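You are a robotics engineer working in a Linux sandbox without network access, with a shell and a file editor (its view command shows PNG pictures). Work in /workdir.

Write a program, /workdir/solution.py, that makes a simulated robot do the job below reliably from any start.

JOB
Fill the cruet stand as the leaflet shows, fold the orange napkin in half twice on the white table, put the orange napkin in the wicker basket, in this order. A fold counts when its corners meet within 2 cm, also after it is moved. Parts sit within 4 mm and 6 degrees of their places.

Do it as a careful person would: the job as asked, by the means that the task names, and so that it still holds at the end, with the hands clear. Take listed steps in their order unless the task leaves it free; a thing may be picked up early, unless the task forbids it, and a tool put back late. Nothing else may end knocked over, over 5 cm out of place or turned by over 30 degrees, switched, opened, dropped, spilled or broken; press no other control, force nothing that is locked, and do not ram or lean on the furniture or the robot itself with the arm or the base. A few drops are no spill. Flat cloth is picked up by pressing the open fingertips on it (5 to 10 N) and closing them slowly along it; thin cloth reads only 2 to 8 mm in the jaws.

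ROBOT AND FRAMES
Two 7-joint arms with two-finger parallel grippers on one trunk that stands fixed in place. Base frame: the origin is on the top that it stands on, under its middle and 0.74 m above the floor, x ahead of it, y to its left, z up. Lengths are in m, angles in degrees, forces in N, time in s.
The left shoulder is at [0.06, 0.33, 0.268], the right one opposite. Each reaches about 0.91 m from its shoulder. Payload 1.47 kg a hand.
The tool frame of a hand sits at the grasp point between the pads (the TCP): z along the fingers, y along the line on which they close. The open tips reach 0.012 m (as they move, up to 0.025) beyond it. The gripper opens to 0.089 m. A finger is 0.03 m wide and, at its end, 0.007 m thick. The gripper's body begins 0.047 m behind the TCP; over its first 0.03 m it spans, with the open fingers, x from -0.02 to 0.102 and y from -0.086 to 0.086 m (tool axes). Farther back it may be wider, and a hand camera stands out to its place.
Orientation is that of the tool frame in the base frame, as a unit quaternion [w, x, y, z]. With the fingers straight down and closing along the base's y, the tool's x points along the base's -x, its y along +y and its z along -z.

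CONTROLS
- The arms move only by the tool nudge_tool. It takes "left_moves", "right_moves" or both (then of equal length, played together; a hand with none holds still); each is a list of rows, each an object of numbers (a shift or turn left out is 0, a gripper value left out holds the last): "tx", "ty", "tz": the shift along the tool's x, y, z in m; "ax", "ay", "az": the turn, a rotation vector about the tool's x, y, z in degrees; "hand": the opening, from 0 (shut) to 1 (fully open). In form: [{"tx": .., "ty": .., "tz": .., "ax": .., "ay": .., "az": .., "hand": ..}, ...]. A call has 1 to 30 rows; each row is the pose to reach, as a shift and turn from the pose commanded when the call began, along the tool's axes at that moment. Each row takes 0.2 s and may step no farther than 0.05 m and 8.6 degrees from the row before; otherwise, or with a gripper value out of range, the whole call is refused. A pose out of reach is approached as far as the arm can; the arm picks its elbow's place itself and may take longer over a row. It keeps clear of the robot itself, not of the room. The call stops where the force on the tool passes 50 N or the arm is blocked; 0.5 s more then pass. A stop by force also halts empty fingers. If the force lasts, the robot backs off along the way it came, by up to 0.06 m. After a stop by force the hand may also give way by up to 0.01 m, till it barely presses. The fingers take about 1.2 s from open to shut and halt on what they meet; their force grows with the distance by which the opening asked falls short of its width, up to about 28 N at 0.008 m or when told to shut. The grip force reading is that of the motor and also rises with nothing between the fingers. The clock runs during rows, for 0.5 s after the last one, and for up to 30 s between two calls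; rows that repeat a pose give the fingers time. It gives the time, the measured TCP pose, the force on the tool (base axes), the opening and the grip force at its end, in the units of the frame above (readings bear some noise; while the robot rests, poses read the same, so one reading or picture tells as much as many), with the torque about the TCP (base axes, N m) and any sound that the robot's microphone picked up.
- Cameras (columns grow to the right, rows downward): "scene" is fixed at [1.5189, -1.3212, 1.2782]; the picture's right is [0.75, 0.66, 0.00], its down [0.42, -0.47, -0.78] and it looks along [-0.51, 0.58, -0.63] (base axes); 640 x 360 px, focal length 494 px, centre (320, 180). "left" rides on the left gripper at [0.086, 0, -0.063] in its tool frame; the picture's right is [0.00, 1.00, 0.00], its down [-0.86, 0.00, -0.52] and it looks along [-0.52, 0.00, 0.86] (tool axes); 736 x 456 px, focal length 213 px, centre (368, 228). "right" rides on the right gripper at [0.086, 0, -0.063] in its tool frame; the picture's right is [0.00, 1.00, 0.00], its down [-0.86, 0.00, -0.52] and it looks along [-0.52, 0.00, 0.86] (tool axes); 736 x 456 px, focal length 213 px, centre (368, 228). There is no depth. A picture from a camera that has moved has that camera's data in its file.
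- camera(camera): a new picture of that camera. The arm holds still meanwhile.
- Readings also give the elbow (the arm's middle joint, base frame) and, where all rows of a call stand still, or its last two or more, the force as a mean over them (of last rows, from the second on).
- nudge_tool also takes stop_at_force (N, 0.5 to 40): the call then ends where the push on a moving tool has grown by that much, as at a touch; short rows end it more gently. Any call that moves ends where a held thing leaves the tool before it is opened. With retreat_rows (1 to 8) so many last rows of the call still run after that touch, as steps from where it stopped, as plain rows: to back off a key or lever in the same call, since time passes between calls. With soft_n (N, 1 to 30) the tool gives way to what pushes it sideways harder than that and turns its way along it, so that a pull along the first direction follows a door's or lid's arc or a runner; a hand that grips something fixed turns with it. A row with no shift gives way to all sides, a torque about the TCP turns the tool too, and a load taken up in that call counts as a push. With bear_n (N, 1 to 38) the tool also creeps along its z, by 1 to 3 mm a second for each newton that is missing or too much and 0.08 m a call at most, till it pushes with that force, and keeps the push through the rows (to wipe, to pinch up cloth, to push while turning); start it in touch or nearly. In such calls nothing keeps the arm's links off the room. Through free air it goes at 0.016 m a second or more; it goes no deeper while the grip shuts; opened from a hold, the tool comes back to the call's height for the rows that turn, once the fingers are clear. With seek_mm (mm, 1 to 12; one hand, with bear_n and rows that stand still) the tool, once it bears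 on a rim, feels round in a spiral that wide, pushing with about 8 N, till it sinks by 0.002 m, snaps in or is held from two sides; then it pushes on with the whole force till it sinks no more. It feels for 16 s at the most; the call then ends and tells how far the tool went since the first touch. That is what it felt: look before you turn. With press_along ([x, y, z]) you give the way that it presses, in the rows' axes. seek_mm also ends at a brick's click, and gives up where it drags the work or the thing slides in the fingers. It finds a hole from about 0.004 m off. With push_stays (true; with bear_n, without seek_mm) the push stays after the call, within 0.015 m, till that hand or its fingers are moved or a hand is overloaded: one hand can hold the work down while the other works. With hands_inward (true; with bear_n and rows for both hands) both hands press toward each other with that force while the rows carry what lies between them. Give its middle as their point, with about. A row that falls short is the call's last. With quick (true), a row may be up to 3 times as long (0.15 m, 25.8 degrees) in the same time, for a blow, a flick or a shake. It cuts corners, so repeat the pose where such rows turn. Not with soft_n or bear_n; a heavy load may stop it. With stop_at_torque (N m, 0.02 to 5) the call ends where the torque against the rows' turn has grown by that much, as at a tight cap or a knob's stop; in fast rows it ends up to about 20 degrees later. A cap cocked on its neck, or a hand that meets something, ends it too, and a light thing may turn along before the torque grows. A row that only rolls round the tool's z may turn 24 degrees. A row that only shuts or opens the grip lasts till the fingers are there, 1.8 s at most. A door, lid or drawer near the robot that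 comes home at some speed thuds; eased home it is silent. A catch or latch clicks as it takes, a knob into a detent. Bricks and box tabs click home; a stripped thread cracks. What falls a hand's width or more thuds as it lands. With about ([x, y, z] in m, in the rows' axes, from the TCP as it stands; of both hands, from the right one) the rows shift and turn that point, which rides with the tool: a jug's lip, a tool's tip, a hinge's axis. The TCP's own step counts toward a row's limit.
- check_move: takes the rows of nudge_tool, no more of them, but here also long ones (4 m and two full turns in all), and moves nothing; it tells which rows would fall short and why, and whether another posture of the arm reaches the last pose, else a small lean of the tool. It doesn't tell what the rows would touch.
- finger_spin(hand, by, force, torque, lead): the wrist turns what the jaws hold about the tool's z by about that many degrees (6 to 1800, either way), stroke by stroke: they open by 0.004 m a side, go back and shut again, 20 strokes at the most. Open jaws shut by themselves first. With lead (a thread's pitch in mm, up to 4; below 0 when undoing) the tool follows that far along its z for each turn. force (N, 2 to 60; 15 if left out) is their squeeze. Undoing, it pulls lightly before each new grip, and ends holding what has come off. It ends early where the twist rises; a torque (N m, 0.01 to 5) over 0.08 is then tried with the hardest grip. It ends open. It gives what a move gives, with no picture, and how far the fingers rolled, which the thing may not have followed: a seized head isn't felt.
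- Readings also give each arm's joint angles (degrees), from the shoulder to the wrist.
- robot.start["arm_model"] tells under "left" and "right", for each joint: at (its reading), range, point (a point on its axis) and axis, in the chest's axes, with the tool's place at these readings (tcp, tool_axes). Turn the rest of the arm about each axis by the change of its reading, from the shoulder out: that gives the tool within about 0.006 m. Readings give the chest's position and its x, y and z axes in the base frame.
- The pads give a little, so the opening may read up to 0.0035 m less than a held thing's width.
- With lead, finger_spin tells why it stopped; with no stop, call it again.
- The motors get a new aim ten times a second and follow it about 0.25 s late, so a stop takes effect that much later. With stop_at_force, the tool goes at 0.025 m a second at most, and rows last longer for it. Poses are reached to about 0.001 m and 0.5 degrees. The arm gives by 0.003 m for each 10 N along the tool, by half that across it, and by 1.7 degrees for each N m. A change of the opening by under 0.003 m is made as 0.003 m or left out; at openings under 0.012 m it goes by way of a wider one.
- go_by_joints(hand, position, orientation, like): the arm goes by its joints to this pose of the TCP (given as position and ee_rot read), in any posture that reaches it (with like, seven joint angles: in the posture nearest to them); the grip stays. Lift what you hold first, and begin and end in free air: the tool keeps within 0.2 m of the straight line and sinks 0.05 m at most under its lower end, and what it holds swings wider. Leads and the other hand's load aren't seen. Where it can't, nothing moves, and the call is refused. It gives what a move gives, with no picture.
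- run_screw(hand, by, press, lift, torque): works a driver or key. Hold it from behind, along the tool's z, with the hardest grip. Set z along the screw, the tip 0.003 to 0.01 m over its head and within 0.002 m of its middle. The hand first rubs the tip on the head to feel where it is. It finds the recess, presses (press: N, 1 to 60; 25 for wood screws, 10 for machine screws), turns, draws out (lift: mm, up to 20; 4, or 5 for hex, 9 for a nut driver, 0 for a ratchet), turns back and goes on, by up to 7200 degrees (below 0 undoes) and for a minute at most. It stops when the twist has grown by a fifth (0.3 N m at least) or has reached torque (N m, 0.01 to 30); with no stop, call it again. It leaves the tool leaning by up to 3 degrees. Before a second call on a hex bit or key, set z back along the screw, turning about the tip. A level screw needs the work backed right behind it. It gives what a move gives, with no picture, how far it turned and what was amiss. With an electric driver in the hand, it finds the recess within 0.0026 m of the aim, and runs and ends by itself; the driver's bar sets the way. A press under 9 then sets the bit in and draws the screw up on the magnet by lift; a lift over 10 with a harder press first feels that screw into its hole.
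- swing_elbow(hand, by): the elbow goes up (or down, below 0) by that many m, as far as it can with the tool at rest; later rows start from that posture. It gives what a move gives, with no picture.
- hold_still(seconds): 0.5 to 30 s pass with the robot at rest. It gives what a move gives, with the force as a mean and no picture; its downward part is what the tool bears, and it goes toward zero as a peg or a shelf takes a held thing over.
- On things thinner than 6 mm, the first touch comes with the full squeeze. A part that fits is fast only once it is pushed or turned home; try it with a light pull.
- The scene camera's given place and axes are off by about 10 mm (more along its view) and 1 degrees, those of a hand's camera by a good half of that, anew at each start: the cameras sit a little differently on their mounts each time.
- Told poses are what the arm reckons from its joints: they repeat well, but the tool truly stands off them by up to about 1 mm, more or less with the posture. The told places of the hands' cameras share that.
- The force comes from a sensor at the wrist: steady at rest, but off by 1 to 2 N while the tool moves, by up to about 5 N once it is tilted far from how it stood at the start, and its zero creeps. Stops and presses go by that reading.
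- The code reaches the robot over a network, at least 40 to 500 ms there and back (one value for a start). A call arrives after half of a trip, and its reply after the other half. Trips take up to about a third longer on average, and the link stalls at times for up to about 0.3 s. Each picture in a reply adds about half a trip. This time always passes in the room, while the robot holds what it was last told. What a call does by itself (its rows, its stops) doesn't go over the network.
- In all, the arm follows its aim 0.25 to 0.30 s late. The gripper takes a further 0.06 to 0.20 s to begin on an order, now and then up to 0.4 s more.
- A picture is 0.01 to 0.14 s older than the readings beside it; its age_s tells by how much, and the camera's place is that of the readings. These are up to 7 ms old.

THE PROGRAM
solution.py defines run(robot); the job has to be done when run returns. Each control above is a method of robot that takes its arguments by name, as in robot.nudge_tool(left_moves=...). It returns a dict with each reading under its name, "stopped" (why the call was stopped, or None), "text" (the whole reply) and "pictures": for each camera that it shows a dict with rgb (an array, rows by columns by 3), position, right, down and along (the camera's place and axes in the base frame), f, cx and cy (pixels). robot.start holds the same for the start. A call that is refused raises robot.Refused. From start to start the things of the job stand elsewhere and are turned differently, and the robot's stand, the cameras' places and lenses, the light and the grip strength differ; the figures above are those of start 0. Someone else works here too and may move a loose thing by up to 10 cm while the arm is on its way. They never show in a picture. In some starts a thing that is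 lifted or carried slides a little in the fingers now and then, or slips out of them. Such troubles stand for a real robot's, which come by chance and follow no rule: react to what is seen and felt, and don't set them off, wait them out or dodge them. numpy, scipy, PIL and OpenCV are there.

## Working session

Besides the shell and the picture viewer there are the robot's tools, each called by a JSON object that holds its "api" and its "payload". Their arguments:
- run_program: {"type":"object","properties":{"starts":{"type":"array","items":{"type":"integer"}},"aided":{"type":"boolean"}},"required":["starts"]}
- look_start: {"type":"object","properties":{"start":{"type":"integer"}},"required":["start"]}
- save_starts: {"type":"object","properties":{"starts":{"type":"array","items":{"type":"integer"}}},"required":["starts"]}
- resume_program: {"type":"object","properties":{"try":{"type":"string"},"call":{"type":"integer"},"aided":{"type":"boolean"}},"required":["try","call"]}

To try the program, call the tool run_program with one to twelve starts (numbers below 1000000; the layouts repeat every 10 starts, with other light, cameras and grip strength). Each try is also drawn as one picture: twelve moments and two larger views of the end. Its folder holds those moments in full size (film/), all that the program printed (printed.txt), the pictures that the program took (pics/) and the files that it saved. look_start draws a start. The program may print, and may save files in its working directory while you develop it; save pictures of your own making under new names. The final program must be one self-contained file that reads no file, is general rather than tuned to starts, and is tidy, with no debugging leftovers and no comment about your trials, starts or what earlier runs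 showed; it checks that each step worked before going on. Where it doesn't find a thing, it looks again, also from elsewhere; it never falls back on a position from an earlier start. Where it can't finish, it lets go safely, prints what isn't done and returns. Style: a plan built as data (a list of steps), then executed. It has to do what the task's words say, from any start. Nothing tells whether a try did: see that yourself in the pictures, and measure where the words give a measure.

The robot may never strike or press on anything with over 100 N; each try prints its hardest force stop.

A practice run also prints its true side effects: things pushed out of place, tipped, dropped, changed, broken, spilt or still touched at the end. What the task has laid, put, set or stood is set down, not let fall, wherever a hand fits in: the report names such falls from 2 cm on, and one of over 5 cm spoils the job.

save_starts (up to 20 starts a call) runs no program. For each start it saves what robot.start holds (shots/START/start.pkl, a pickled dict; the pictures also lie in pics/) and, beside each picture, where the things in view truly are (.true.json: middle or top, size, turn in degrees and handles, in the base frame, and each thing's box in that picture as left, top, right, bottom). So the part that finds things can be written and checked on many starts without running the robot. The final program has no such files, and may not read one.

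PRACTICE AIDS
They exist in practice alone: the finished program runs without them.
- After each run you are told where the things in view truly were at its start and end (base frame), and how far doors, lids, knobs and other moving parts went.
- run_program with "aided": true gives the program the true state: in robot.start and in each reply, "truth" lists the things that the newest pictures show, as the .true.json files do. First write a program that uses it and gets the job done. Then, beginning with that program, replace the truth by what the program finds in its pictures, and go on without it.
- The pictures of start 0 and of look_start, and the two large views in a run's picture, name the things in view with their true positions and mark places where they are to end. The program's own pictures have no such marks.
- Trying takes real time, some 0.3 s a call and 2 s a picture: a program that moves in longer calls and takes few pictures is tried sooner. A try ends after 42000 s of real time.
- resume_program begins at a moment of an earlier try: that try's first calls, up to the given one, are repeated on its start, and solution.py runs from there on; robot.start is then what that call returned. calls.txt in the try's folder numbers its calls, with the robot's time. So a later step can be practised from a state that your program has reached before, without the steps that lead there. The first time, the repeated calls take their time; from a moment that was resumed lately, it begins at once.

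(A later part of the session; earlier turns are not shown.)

{"api": "run_program", "payload": {"starts": [0,1,2,3,4,8], "aided": true}}

```text
start 0: the program ran to its end; ended at 410 s after 235 calls; force stops 0; side effects: none; picture: runs/046_start0/film.png
truly, at the start (base frame, m): cruet stand middle [0.485, -0.145, 0.082], turned 90.0 degrees; table oil bottle middle [0.676, -0.338, 0.068], turned 81.0 degrees; green sauce bottle middle [0.765, -0.353, 0.068], turned 81.0 degrees; table vinegar bottle middle [0.587, -0.323, 0.068], turned 81.0 degrees; table salt shaker middle [0.629, -0.406, 0.037], turned 81.0 degrees; table pepper shaker middle [0.767, -0.429, 0.037], turned 81.0 degrees; table paprika shaker middle [0.56, -0.394, 0.037], turned 81.0 degrees; toothpick holder middle [0.698, -0.418, 0.037], turned 81.0 degrees; orange napkin middle [0.663, 0.375, 0.0], its own corners [[0.838, 0.196, 0.001], [0.839, 0.54, 0.001], [0.497, 0.547, 0.001], [0.496, 0.203, 0.001]], 100% lying open; white table top [0.39, -0.025, 0.0], turned 90.0 degrees; wicker basket inside top [0.7, 0.006, 0.004], turned 94.0 degrees; cruet leaflet middle [0.229, -0.368, 0.133], turned 86.0 degrees
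truly, at the end (base frame, m): cruet stand middle [0.485, -0.145, 0.082], turned 90.0 degrees; table oil bottle middle [0.46, -0.217, 0.078], turned 76.0 degrees; green sauce bottle middle [0.461, -0.145, 0.078], turned 81.0 degrees; table vinegar bottle middle [0.461, -0.073, 0.078], turned 80.0 degrees; table salt shaker middle [0.527, -0.23, 0.047], turned 77.0 degrees; table pepper shaker middle [0.527, -0.174, 0.047], turned 88.0 degrees; table paprika shaker middle [0.527, -0.117, 0.047], turned 88.0 degrees; toothpick holder middle [0.528, -0.062, 0.047], turned 42.0 degrees; orange napkin middle [0.663, 0.375, 0.0], its own corners [[0.838, 0.196, 0.001], [0.839, 0.54, 0.001], [0.497, 0.547, 0.001], [0.496, 0.203, 0.001]], 100% lying open; white table top [0.39, -0.025, 0.0], turned 90.0 degrees; wicker basket inside top [0.7, 0.006, 0.004], turned 94.0 degrees; wicker basket middle [0.7, 0.006, 0.019], turned 94.0 degrees; brown cruet tray middle [0.671, -0.37, 0.006], turned 81.0 degrees; burger press plunger middle [0.49, 0.72, 0.302], slid to -0.0 (shut 0.0, open 0.085); cruet leaflet middle [0.229, -0.368, 0.133], turned 86.0 degrees
truly, parts that move: burger press plunger slides from 0 (shut) to 85 (open) mm: -0 at the start, -0 to -0 on the way, -0 at the end; take-away box inner wall turns from 90 (shut) to 0 (open) degrees: 0 at the start, 0 to 0 on the way, 0 at the end
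The stand is filled, and the napkin lies folded in the basket.
oil b lies [0.692, -0.199, 0.022] 90 76 (0, 0, 0) up: 0 (-3,-2) | tooth rim x1

start 1: the program ran to its end; ended at 700 s after 326 calls; force stops 0; side effects: none; picture: runs/046_start1/film.png
truly, at the start (base frame, m): cruet stand middle [0.485, -0.045, 0.082], turned 90.0 degrees; table oil bottle middle [0.684, -0.261, 0.068], turned 88.0 degrees; green sauce bottle middle [0.774, -0.265, 0.068], turned 88.0 degrees; table vinegar bottle middle [0.594, -0.257, 0.068], turned 88.0 degrees; table salt shaker middle [0.646, -0.334, 0.037], turned 88.0 degrees; table pepper shaker middle [0.785, -0.34, 0.037], turned 88.0 degrees; table paprika shaker middle [0.576, -0.331, 0.037], turned 88.0 degrees; toothpick holder middle [0.716, -0.337, 0.037], turned 88.0 degrees; orange napkin middle [0.612, 0.437, 0.0], its own corners [[0.8, 0.272, 0.001], [0.774, 0.615, 0.001], [0.433, 0.595, 0.001], [0.459, 0.252, 0.001]], 100% lying open; white table top [0.39, 0.075, 0.0], turned 90.0 degrees; wicker basket inside top [0.693, 0.087, 0.004], turned 91.0 degrees; cruet leaflet middle [0.27, -0.297, 0.133], turned 90.0 degrees
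truly, at the end (base frame, m): cruet stand middle [0.485, -0.045, 0.082], turned 90.0 degrees; table oil bottle middle [0.462, -0.117, 0.078], turned 81.0 degrees; green sauce bottle middle [0.722, -0.298, 0.058], turned 75.0 degrees; table vinegar bottle middle [0.594, -0.257, 0.068], turned 88.0 degrees; table salt shaker middle [0.646, -0.334, 0.037], turned 88.0 degrees; table pepper shaker middle [0.785, -0.34, 0.037], turned 88.0 degrees; table paprika shaker middle [0.576, -0.331, 0.037], turned 88.0 degrees; toothpick holder middle [0.715, -0.341, 0.038], turned 89.0 degrees; orange napkin middle [0.612, 0.437, 0.0], its own corners [[0.8, 0.272, 0.001], [0.774, 0.615, 0.001], [0.433, 0.595, 0.001], [0.459, 0.252, 0.001]], 100% lying open; white table top [0.39, 0.075, 0.0], turned 90.0 degrees; wicker basket inside top [0.693, 0.087, 0.004], turned 91.0 degrees; brown cruet tray middle [0.682, -0.294, 0.006], turned 88.0 degrees; wicker basket middle [0.693, 0.087, 0.019], turned 91.0 degrees; burger press plunger middle [0.49, 0.82, 0.302], slid to -0.0 (shut 0.0, open 0.085)
truly, parts that move: burger press plunger slides from 0 (shut) to 85 (open) mm: -0 at the start, -0 to -0 on the way, -0 at the end
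rika shaker in its ring; put the toothpick holder in its ring; fold the napkin in half; fold the napkin in half again; put the napkin in the basket
green lies [0.722, -0.298, 0.058] 54 -96 (0, 0, 0) green lies [0.722, -0.298, 0.058] 54 92 (0, 0, 0) green lies [0.722, -0.298, 0.058] 54 -96 (0, 0, 0) green lies [0.722, -0.298, 0.058] 54 92 (0, 0, 0) green lies [0.722, -0.298, 0.058] 54 -96 (0, 0, 0) green lies [0.722, -0.298, 0.058] 54 92 (0, 0, 0) up: 54 (2,21) | green pick: None green lies [0.722, -0.298, 0.058] 54 -92 (0, 0, 0) green lies [0.722, -0.298, 0.058] 54 92 (0, 0, 0) green lies [0.722, -0.298, 0.058] 54 -96 (0, 0, 0) green lies [0.722, -0.298, 0.058] 54 92 (0, 0, 0) green lies [0.722, -0.298, 0.058] 54 -96 (0, 0, 0) green lies [0.722, -0.298, 0.058] 54 92 (0, 0, 0) up: 54 (2,21) | green pick: None green lies [0.722, -0.298, 0.058] 54 -92 (0, 0, 0) green lies [0.722, -0.298, 0.058] 54 92 (0, 0, 0) green lies [0.722, -0.298, 0.058] 54 -96 (0, 0, 0) green lies [0.722, -0.298, 0.058] 54 92 (0, 0, 0) green lies [0.722, -0.298, 0.058] 54 -92 (0, 0, 0) green lies [0.722, -0.298, 0.058] 54 92 (0, 0, 0) up: 54 (2,21) | green pick: None green lies [0.722, -0.298, 0.058] 54 -92 (0, 0, 0) green lies [0.722, -0.298, 0.058] 54 92 (0, 0, 0) green lies [0.722, -0.298, 0.058] 54 -96 (0, 0, 0) green lies [0.722, -0.298, 0.058] 54 92 (0, 0, 0) green lies [0.722, -0.298, 0.058] 54 -92 (0, 0, 0) green lies [0.722, -0.298, 0.058] 54 92 (0, 0, 0) up: 54 (2,21) | green pick: None green lies [0.722, -0.298, 0.058] 54 -92 (0, 0, 0) green lies [0.722, -0.298, 0.058] 54 92 (0, 0, 0) green lies [0.722, -0.298, 0.058] 54 -96 (0, 0, 0) green lies [0.722, -0.298, 0.058] 54 92 (0, 0, 0) green lies [0.722, -0.298, 0.058] 54 -96 (0, 0, 0) green lies [0.722, -0.298, 0.058] 54 92 (0, 0, 0) up: 54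 (1,21) | green pick: None green lies [0.722, -0.298, 0.058] 54 -92 (0, 0, 0) green lies [0.722, -0.298, 0.058] 54 92 (0, 0, 0) green lies [0.722, -0.298, 0.058] 54 -96 (0, 0, 0) green lies [0.722, -0.298, 0.058] 54 92 (0, 0, 0) green lies [0.722, -0.298, 0.058] 54 -96 (0, 0, 0) green lies [0.722, -0.298, 0.058] 54 92 (0, 0, 0) up: 54 (2,21) | green pick: None green lies [0.722, -0.298, 0.058] 54 -92 (0, 0, 0) green lies [0.722, -0.298, 0.058] 54 92 (0, 0, 0) green lies [0.722, -0.298, 0.058] 54 -96 (0, 0, 0) green lies [0.722, -0.298, 0.058] 54 92 (0, 0, 0) green lies [0.722, -0.298, 0.058] 54 -92 (0, 0, 0) green lies [0.722, -0.298, 0.058] 54 92 (0, 0, 0) up: 54 (2,21) | green pick: None

start 2: the program ran to its end; ended at 240 s after 116 calls; force stops 0; side effects: none; picture: runs/046_start2/film.png
truly, at the start (base frame, m): cruet stand middle [0.485, -0.249, 0.082], turned 91.0 degrees; table oil bottle middle [0.639, -0.441, 0.068], turned 93.0 degrees; green sauce bottle middle [0.729, -0.436, 0.068], turned 93.0 degrees; table vinegar bottle middle [0.549, -0.446, 0.068], turned 93.0 degrees; table salt shaker middle [0.608, -0.518, 0.037], turned 93.0 degrees; table pepper shaker middle [0.748, -0.51, 0.037], turned 93.0 degrees; table paprika shaker middle [0.538, -0.521, 0.037], turned 93.0 degrees; toothpick holder middle [0.678, -0.514, 0.037], turned 93.0 degrees; orange napkin middle [0.619, 0.246, 0.0], its own corners [[0.805, 0.078, 0.001], [0.784, 0.421, 0.001], [0.442, 0.407, 0.001], [0.463, 0.064, 0.001]], 100% lying open; white table top [0.39, -0.125, 0.0], turned 90.0 degrees; wicker basket inside top [0.699, -0.117, 0.004], turned 88.0 degrees; cruet leaflet middle [0.239, -0.46, 0.133], turned 93.0 degrees; wicker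 basket middle [0.699, -0.117, 0.019], turned 88.0 degrees
truly, at the end (base frame, m): cruet stand middle [0.485, -0.249, 0.082], turned 91.0 degrees; table oil bottle middle [0.463, -0.321, 0.078], turned 104.0 degrees; green sauce bottle middle [0.461, -0.249, 0.078], turned 102.0 degrees; table vinegar bottle middle [0.495, -0.35, 0.046], turned 14.0 degrees; table salt shaker middle [0.608, -0.518, 0.037], turned 93.0 degrees; table pepper shaker middle [0.748, -0.511, 0.037], turned 93.0 degrees; table paprika shaker middle [0.538, -0.522, 0.037], turned 93.0 degrees; toothpick holder middle [0.678, -0.514, 0.037], turned 93.0 degrees; orange napkin middle [0.619, 0.246, 0.0], its own corners [[0.805, 0.078, 0.001], [0.784, 0.421, 0.001], [0.442, 0.407, 0.001], [0.463, 0.064, 0.001]], 100% lying open; white table top [0.39, -0.125, 0.0], turned 90.0 degrees; wicker basket inside top [0.699, -0.117, 0.004], turned 88.0 degrees; brown cruet tray middle [0.641, -0.474, 0.006], turned 93.0 degrees; cruet leaflet middle [0.239, -0.46, 0.133], turned 93.0 degrees; burger press plunger middle [0.49, 0.62, 0.302], slid to -0.0 (shut 0.0, open 0.085); wicker basket middle [0.699, -0.117, 0.019], turned 88.0 degrees
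truly, parts that move: burger press plunger slides from 0 (shut) to 85 (open) mm: -0 at the start, -0 to -0 on the way, -0 at the end
Could not put the vinegar bottle in its ring: the vinegar bottle has fallen where the hand cannot get at it
Not done: put the vinegar bottle in its ring; put the salt shaker in its ring; put the pepper shaker in its ring; put the paprika shaker in its ring; put the toothpick holder in its ring; fold the napkin in half; fold the napkin in half again; put the napkin in the basket
green pick: None vineg lies [0.495, -0.35, 0.046] 66 100 (180, -10, 0) vineg lies [0.495, -0.35, 0.046] 66 60 (0, -10, 0) vineg lies [0.495, -0.35, 0.046] 66 -32 (0, 20, 0) vineg lies [0.495, -0.35, 0.046] 66 -176 (180, -10, 0) vineg lies [0.495, -0.35, 0.046] 66 116 (180, -10, 0) vineg lies [0.495, -0.35, 0.046] 66 -120 the vinegar bottle has fallen where the hand cannot get at it up: 66 the vinegar bottle has fallen where the hand cannot get at it |

start 3: the program ran to its end; ended at 363 s after 209 calls; force stops 0; side effects: none; picture: runs/046_start3/film.png
truly, at the start (base frame, m): cruet stand middle [0.466, 0.052, 0.082], turned 91.0 degrees; table oil bottle middle [0.665, -0.168, 0.068], turned 87.0 degrees; green sauce bottle middle [0.755, -0.174, 0.068], turned 87.0 degrees; table vinegar bottle middle [0.575, -0.163, 0.068], turned 87.0 degrees; table salt shaker middle [0.626, -0.241, 0.037], turned 87.0 degrees; table pepper shaker middle [0.766, -0.249, 0.037], turned 87.0 degrees; table paprika shaker middle [0.556, -0.237, 0.037], turned 87.0 degrees; toothpick holder middle [0.696, -0.245, 0.037], turned 87.0 degrees; orange napkin middle [0.645, 0.561, 0.0], its own corners [[0.838, 0.402, 0.001], [0.802, 0.743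, 0.001], [0.461, 0.714, 0.001], [0.497, 0.372, 0.001]], 100% lying open; white table top [0.39, 0.175, 0.0], turned 90.0 degrees; wicker basket inside top [0.71, 0.126, 0.004], turned 93.0 degrees
truly, at the end (base frame, m): cruet stand middle [0.466, 0.052, 0.082], turned 91.0 degrees; table oil bottle middle [0.442, -0.02, 0.078], turned 70.0 degrees; green sauce bottle middle [0.441, 0.052, 0.078], turned 74.0 degrees; table vinegar bottle middle [0.441, 0.124, 0.078], turned 66.0 degrees; table salt shaker middle [0.509, -0.031, 0.047], turned 81.0 degrees; table pepper shaker middle [0.508, 0.024, 0.047], turned 81.0 degrees; table paprika shaker middle [0.507, 0.081, 0.047], turned 77.0 degrees; toothpick holder middle [0.507, 0.137, 0.047], turned 22.0 degrees; orange napkin middle [0.645, 0.561, 0.0], its own corners [[0.838, 0.402, 0.001], [0.802, 0.743, 0.001], [0.461, 0.714, 0.001], [0.497, 0.372, 0.001]], 100% lying open; white table top [0.39, 0.175, 0.0], turned 90.0 degrees; wicker basket inside top [0.71, 0.126, 0.004], turned 93.0 degrees; wicker basket middle [0.71, 0.126, 0.019], turned 93.0 degrees; cruet leaflet middle [0.258, -0.163, 0.133], turned 97.0 degrees; brown cruet tray middle [0.663, -0.201, 0.006], turned 87.0 degrees; burger press plunger middle [0.49, 0.92, 0.302], slid to -0.0 (shut 0.0, open 0.085)
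truly, parts that move: burger press plunger slides from 0 (shut) to 85 (open) mm: -0 at the start, -0 to -0 on the way, -0 at the end
The stand is filled, and the napkin lies folded in the basket.
peppe rim x1

start 4: the program ran to its end; ended at 372 s after 234 calls; force stops 0; side effects: none; picture: runs/046_start4/film.png
truly, at the start (base frame, m): cruet stand middle [0.485, 0.005, 0.082], turned 90.0 degrees; table oil bottle middle [0.636, -0.18, 0.068], turned 98.0 degrees; green sauce bottle middle [0.725, -0.168, 0.068], turned 98.0 degrees; table vinegar bottle middle [0.547, -0.192, 0.068], turned 98.0 degrees; table salt shaker middle [0.611, -0.259, 0.037], turned 98.0 degrees; table pepper shaker middle [0.75, -0.241, 0.037], turned 98.0 degrees; table paprika shaker middle [0.542, -0.269, 0.037], turned 98.0 degrees; toothpick holder middle [0.68, -0.25, 0.037], turned 98.0 degrees; orange napkin middle [0.647, 0.527, 0.0], its own corners [[0.813, 0.339, 0.001], [0.831, 0.683, 0.001], [0.49, 0.707, 0.001], [0.472, 0.363, 0.001]], 100% lying open; white table top [0.39, 0.125, 0.0], turned 90.0 degrees; wicker basket inside top [0.699, 0.159, 0.004], turned 95.0 degrees; cruet leaflet middle [0.252, -0.215, 0.133], turned 87.0 degrees
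truly, at the end (base frame, m): cruet stand middle [0.486, 0.006, 0.082], turned 90.0 degrees; table oil bottle middle [0.461, -0.067, 0.078], turned 83.0 degrees; green sauce bottle middle [0.462, 0.005, 0.078], turned 64.0 degrees; table vinegar bottle middle [0.462, 0.078, 0.078], turned 81.0 degrees; table salt shaker middle [0.527, -0.079, 0.047], turned 90.0 degrees; table pepper shaker middle [0.528, -0.022, 0.047], turned 76.0 degrees; table paprika shaker middle [0.529, 0.033, 0.047], turned 77.0 degrees; toothpick holder middle [0.528, 0.088, 0.047], turned 95.0 degrees; orange napkin middle [0.647, 0.527, 0.0], its own corners [[0.813, 0.339, 0.001], [0.831, 0.683, 0.001], [0.49, 0.707, 0.001], [0.472, 0.363, 0.001]], 100% lying open; white table top [0.39, 0.125, 0.0], turned 90.0 degrees; wicker basket inside top [0.699, 0.159, 0.004], turned 95.0 degrees; wicker basket middle [0.699, 0.159, 0.019], turned 95.0 degrees; brown cruet tray middle [0.64, -0.213, 0.006], turned 98.0 degrees; cruet leaflet middle [0.252, -0.215, 0.133], turned 87.0 degrees; burger press plunger middle [0.49, 0.87, 0.302], slid to -0.0 (shut 0.0, open 0.085)
truly, parts that move: burger press plunger slides from 0 (shut) to 85 (open) mm: -0 at the start, -0 to -0 on the way, -0 at the end
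The stand is filled, and the napkin lies folded in the basket.
green pick: stopped in row 5 (right hand): the held thing left the tool; the commanded pose is now the measured one tooth rim x3

start 8: the program ran to its end; ended at 671 s after 302 calls; force stops 0; side effects: none; picture: runs/046_start8/film.png
truly, at the start (base frame, m): cruet stand middle [0.472, -0.242, 0.082], turned 89.0 degrees; table oil bottle middle [0.676, -0.435, 0.068], turned 96.0 degrees; green sauce bottle middle [0.765, -0.425, 0.068], turned 96.0 degrees; table vinegar bottle middle [0.586, -0.445, 0.068], turned 96.0 degrees; table salt shaker middle [0.649, -0.514, 0.037], turned 96.0 degrees; table pepper shaker middle [0.788, -0.498, 0.037], turned 96.0 degrees; table paprika shaker middle [0.58, -0.521, 0.037], turned 96.0 degrees; toothpick holder middle [0.719, -0.506, 0.037], turned 96.0 degrees; orange napkin middle [0.638, 0.286, 0.0], its own corners [[0.808, 0.102, 0.001], [0.818, 0.445, 0.001], [0.477, 0.463, 0.001], [0.466, 0.119, 0.001]], 100% lying open; white table top [0.39, -0.125, 0.0], turned 90.0 degrees; wicker basket inside top [0.697, -0.11, 0.004], turned 100.0 degrees; cruet leaflet middle [0.269, -0.472, 0.133], turned 95.0 degrees; wicker basket middle [0.697, -0.11, 0.019], turned 100.0 degrees
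truly, at the end (base frame, m): cruet stand middle [0.472, -0.242, 0.082], turned 89.0 degrees; table oil bottle middle [0.446, -0.313, 0.078], turned 105.0 degrees; green sauce bottle middle [0.447, -0.241, 0.078], turned 102.0 degrees; table vinegar bottle middle [0.449, -0.169, 0.078], turned 110.0 degrees; table salt shaker middle [0.512, -0.327, 0.047], turned 111.0 degrees; table pepper shaker middle [0.567, -0.63, 0.033], turned -144.0 degrees; table paprika shaker middle [0.512, -0.271, 0.047], turned 115.0 degrees; toothpick holder middle [0.719, -0.506, 0.037], turned 96.0 degrees; orange napkin middle [0.638, 0.286, 0.0], its own corners [[0.808, 0.102, 0.001], [0.818, 0.445, 0.001], [0.477, 0.463, 0.001], [0.466, 0.119, 0.001]], 100% lying open; white table top [0.39, -0.125, 0.0], turned 90.0 degrees; wicker basket inside top [0.697, -0.11, 0.004], turned 100.0 degrees; wicker basket middle [0.697, -0.11, 0.019], turned 100.0 degrees; burger press plunger middle [0.49, 0.62, 0.302], slid to -0.0 (shut 0.0, open 0.085); cruet leaflet middle [0.269, -0.472, 0.133], turned 95.0 degrees; brown cruet tray middle [0.679, -0.468, 0.006], turned 96.0 degrees
truly, parts that move: burger press plunger slides from 0 (shut) to 85 (open) mm: -0 at the start, -0 to -0 on the way, -0 at the end
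Could not put the paprika shaker in its ring: the paprika shaker did not get into its ring
Not done: put the paprika shaker in its ring; put the toothpick holder in its ring; fold the napkin in half; fold the napkin in half again; put the napkin in the basket
salt  rim x1  peppe setdown peppe lies [0.666, -0.451, 0.02] 90 -84 (0, 0, 0) up: 0 (-6,-6) | peppe pick: None peppe pick: None papri pick: None papri pick: None papri pick: None papri pick: None papri pick: None papri pick: None papri pick: None papri pick: None
```

```bash
cd /workdir; grep -n "pepper" runs/046_start8/log.txt | sed -n '/_stand_up/,$p' | grep -v "_stand_up/\|look_from\|glide\|rise" | cut -c1-210 | head -30
```

```text
194:175 358.8 put_in_stand:pepper/_find_again/_stand_up   R2 [0.6667, -0.4546, 0.1227] F[0.1, 0.3, 0.3] M[-0.03, 0.01, -0.01] o0.0497 g0.2 J[-0.9, 35.4, -13.9, 86.1, 9.0, 59.5, 67.1]  
195:176 pic v044 right put_in_stand:pepper/_find_again/_stand_up
196:## fallen pepper shaker {'name': 'table pepper shaker', 'centre': [0.666, -0.451, 0.02], 'size': [0.032, 0.032, 0.066], 'yaw': 8.0, 'tilt': 90, 'foot_top_z': [0.002, 0.038]} (-9,-2) -74 0.11
197:177 364.8 put_in_stand:pepper/_find_again/_stand_up  {'stop_at_force': 4} R9 [0.6664, -0.4533, 0.0327] F[0.2, 0.1, 0.3] M[0.0, 0.02, -0.01] o0.0497 g0.0 J[-1.7, 42.8, -12.4, 89.7, 11.4, 48.6, 65.6]  
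198:178 366.2 put_in_stand:pepper/_find_again/_stand_up   R1 [0.6665, -0.4533, 0.0331] F[0.1, 0.0, 0.4] M[0.01, 0.0, -0.01] o0.0313 g24.5 J[-1.6, 42.7, -12.4, 89.7, 11.4, 48.6, 65.6]  
206:186 389.8 put_in_stand:pepper/_find_again/_stand_up   R2 [0.5537, -0.6446, 0.1213] F[-0.7, 1.0, -0.8] M[0.0, -0.14, -0.17] o0.0505 g0.0 J[-53.0, 35.0, 3.4, 97.8, 58.2, 69.4, -128.6]  
207:187 pic v045 right put_in_stand:pepper/_find_again/_stand_up
208:## fallen pepper shaker {'name': 'table pepper shaker', 'centre': [0.563, -0.634, 0.016], 'size': [0.032, 0.032, 0.066], 'yaw': -43.0, 'tilt': 90, 'foot_top_z': [-0.003, 0.035]} (0,0) -133 0.18
209:188 395.8 put_in_stand:pepper/_find_again/_stand_up  {'stop_at_force': 4} R9 [0.5536, -0.6436, 0.0316] F[-0.6, 0.8, -0.9] M[0.04, -0.13, -0.13] o0.0505 g0.0 J[-53.2, 46.9, 4.2, 93.2, 58.0, 66.7, -135.7]  
210:189 397.5 put_in_stand:pepper/_find_again/_stand_up   R1 [0.5534, -0.6437, 0.0319] F[-0.7, 0.8, -0.5] M[0.02, -0.14, -0.15] o0.0316 g24.7 J[-53.2, 46.9, 4.2, 93.2, 58.0, 66.7, -135.7]  
216:195 pic v046 scene put_in_stand:pepper/_find_again/_
220:198 420.7 put_in_stand:pepper/_pick  {'stop_at_force': 8} R3 [0.5613, -0.6363, 0.1203] F[-0.1, 0.1, 0.2] M[0.02, -0.03, 0.0] o0.0575 g0.0 J[-18.5, 29.2, -15.4, 96.7, 9.0, 55.0, -5.7]  
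221:199 pic v047 right put_in_stand:pepper/_pick
225:202 pic v048 right put_in_stand:pepper/_find_again/_views
227:204 pic v049 right put_in_stand:pepper/_find_again/_views
228:## fallen pepper shaker {'name': 'table pepper shaker', 'centre': [0.567, -0.63, 0.033], 'size': [0.032, 0.032, 0.066], 'yaw': -144.0, 'tilt': 0, 'foot_top_z': [0.0, 0.066]} (-4,86) -173 0.13
230:206 439.3 put_in_stand:pepper/_pick  {'stop_at_force': 8} R3 [0.5774, -0.5206, 0.1246] F[-0.3, 0.1, 0.2] M[0.01, -0.05, 0.0] o0.0575 g0.0 J[-11.5, 22.0, -9.8, 106.1, 4.8, 52.2, -3.1]  
231:207 pic v050 right put_in_stand:pepper/_pick
235:210 pic v051 right put_in_stand:pepper/_find_again/_views
237:212 pic v052 right put_in_stand:pepper/_find_again/_views
238:## fallen pepper shaker {'name': 'table pepper shaker', 'centre': [0.567, -0.63, 0.033], 'size': [0.032, 0.032, 0.066], 'yaw': -144.0, 'tilt': 0, 'foot_top_z': [0.0, 0.066]} (-81,285) -1 0.14
240:214 459.5 put_in_stand:pepper/_pick  {'stop_at_force': 8} R3 [0.5777, -0.5223, 0.1232] F[-0.1, 0.1, 0.2] M[0.01, -0.02, 0.0] o0.0575 g0.0 J[-9.8, 22.6, -11.7, 105.7, 5.2, 52.5, -3.4]  
241:215 pic v053 right put_in_stand:pepper/_pick
242:216 463.4 put_in_stand:pepper/_pick  {'stop_at_force': 5} R7 [0.5801, -0.5231, 0.0622] F[-0.2, 0.0, 0.3] M[0.01, -0.04, -0.01] o0.0581 g0.1 J[-10.8, 28.7, -10.5, 107.7, 7.3, 44.3, -4.8]  
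243:217 pic v054 right put_in_stand:pepper/_pick
244:218 465.1 put_in_stand:pepper/_pick   R1 [0.5795, -0.522, 0.0624] F[-0.5, 0.0, 0.2] M[0.03, -0.08, 0.0] o0.0581 g0.1 J[-10.8, 28.5, -10.4, 107.9, 7.2, 44.2, -5.2]  
245:219 466.8 put_in_stand:pepper/_pick   R1 [0.5794, -0.5221, 0.0623] F[-0.4, 0.0, 0.4] M[0.03, -0.05, 0.0] o0.0316 g25.1 J[-10.8, 28.5, -10.4, 107.9, 7.3, 44.2, -5.3]  
246:220 468.7 put_in_stand:pepper/_pick   R5 [0.58, -0.5217, 0.1084] F[-0.5, 0.3, -0.5] M[-0.02, -0.08, 0.0] o0.0316 g25.1 J[-10.3, 24.0, -11.1, 106.3, 6.0, 50.2, -4.3]  
247:## pick pepper shaker (13,108) 0.004 lean [-0. -0.]
248:221 471.6 put_in_stand:pepper/_drop/_bring_to_stand/_carry   R10 [0.5727, -0.2726, 0.108] F[-0.3, 0.1, -0.5] M[0.01, -0.05, 0.01] o0.0316 g25.1 J[7.1, 17.2, -0.8, 116.1, 0.3, 46.7, 7.6]  
```

```bash
cd /workdir && ls src dev && wc -l src/*.py && cat dev/build.sh
```

```text
dev:
build.sh
collide.py
crop.py
ds.py
e1.py
e10.py
e11.py
e12.py
e13.py
e14.py
e15.py
e16.py
e17.py
e18.py
e19.py
e2.py
e20.py
e21.py
e22.py
e23.py
e24.py
e25.py
e26.py
e27.py
e28.py
e29.py
e3.py
e30.py
e31.py
e32.py
e33.py
e34.py
e35.py
e4.py
e5.py
e6.py
e7.py
e8.py
e9.py
f1.py
fitgeo.py
geo.py
he0.npy
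hooks.py
hooks2.py
keys.py
lib0.py
lib1.py
m1.py
mock.py
mock11.py
mock12.py
mock13.py
mock14.py
mock16.py
mock18.py
mock19.py
mock20.py
mock30.py
mock31.py
mock8.py
mont.py
own.py
pairs.py
pv.py
rect.py
show.py
src_ctx11
sv.py
t1.py
t10.py
t11.py
t12.py
t13.py
t14.py
t15.py
t16.py
t17.py
t18.py
t19.py
t2.py
t20.py
t21.py
t22.py
t23.py
t3.py
t4.py
t5.py
t6.py
t7.py
t8.py
t9.py
tags.py
v.sh
v15.py
v16.py
v17.py
v18.py
v19.py
v20.py
v21.py
v22.py
v23.py
var.py
warpfield.py

src:
a_base.py
b_view.py
c_find.py
d_cruetfind.py
e_clothfind.py
f_eyes.py
g_cruets.py
h_fingers.py
i_napkin.py
j_plan.py
  292 src/a_base.py
  110 src/b_view.py
  170 src/c_find.py
  110 src/d_cruetfind.py
   78 src/e_clothfind.py
  118 src/f_eyes.py
  301 src/g_cruets.py
  148 src/h_fingers.py
  230 src/i_napkin.py
   44 src/j_plan.py
 1601 total
#!/bin/sh
# build.sh [extra dev files] ; with no argument the clean program
cd /workdir; cat src/[a-j]_*.py "$@" > solution.py; python -m py_compile solution.py
```

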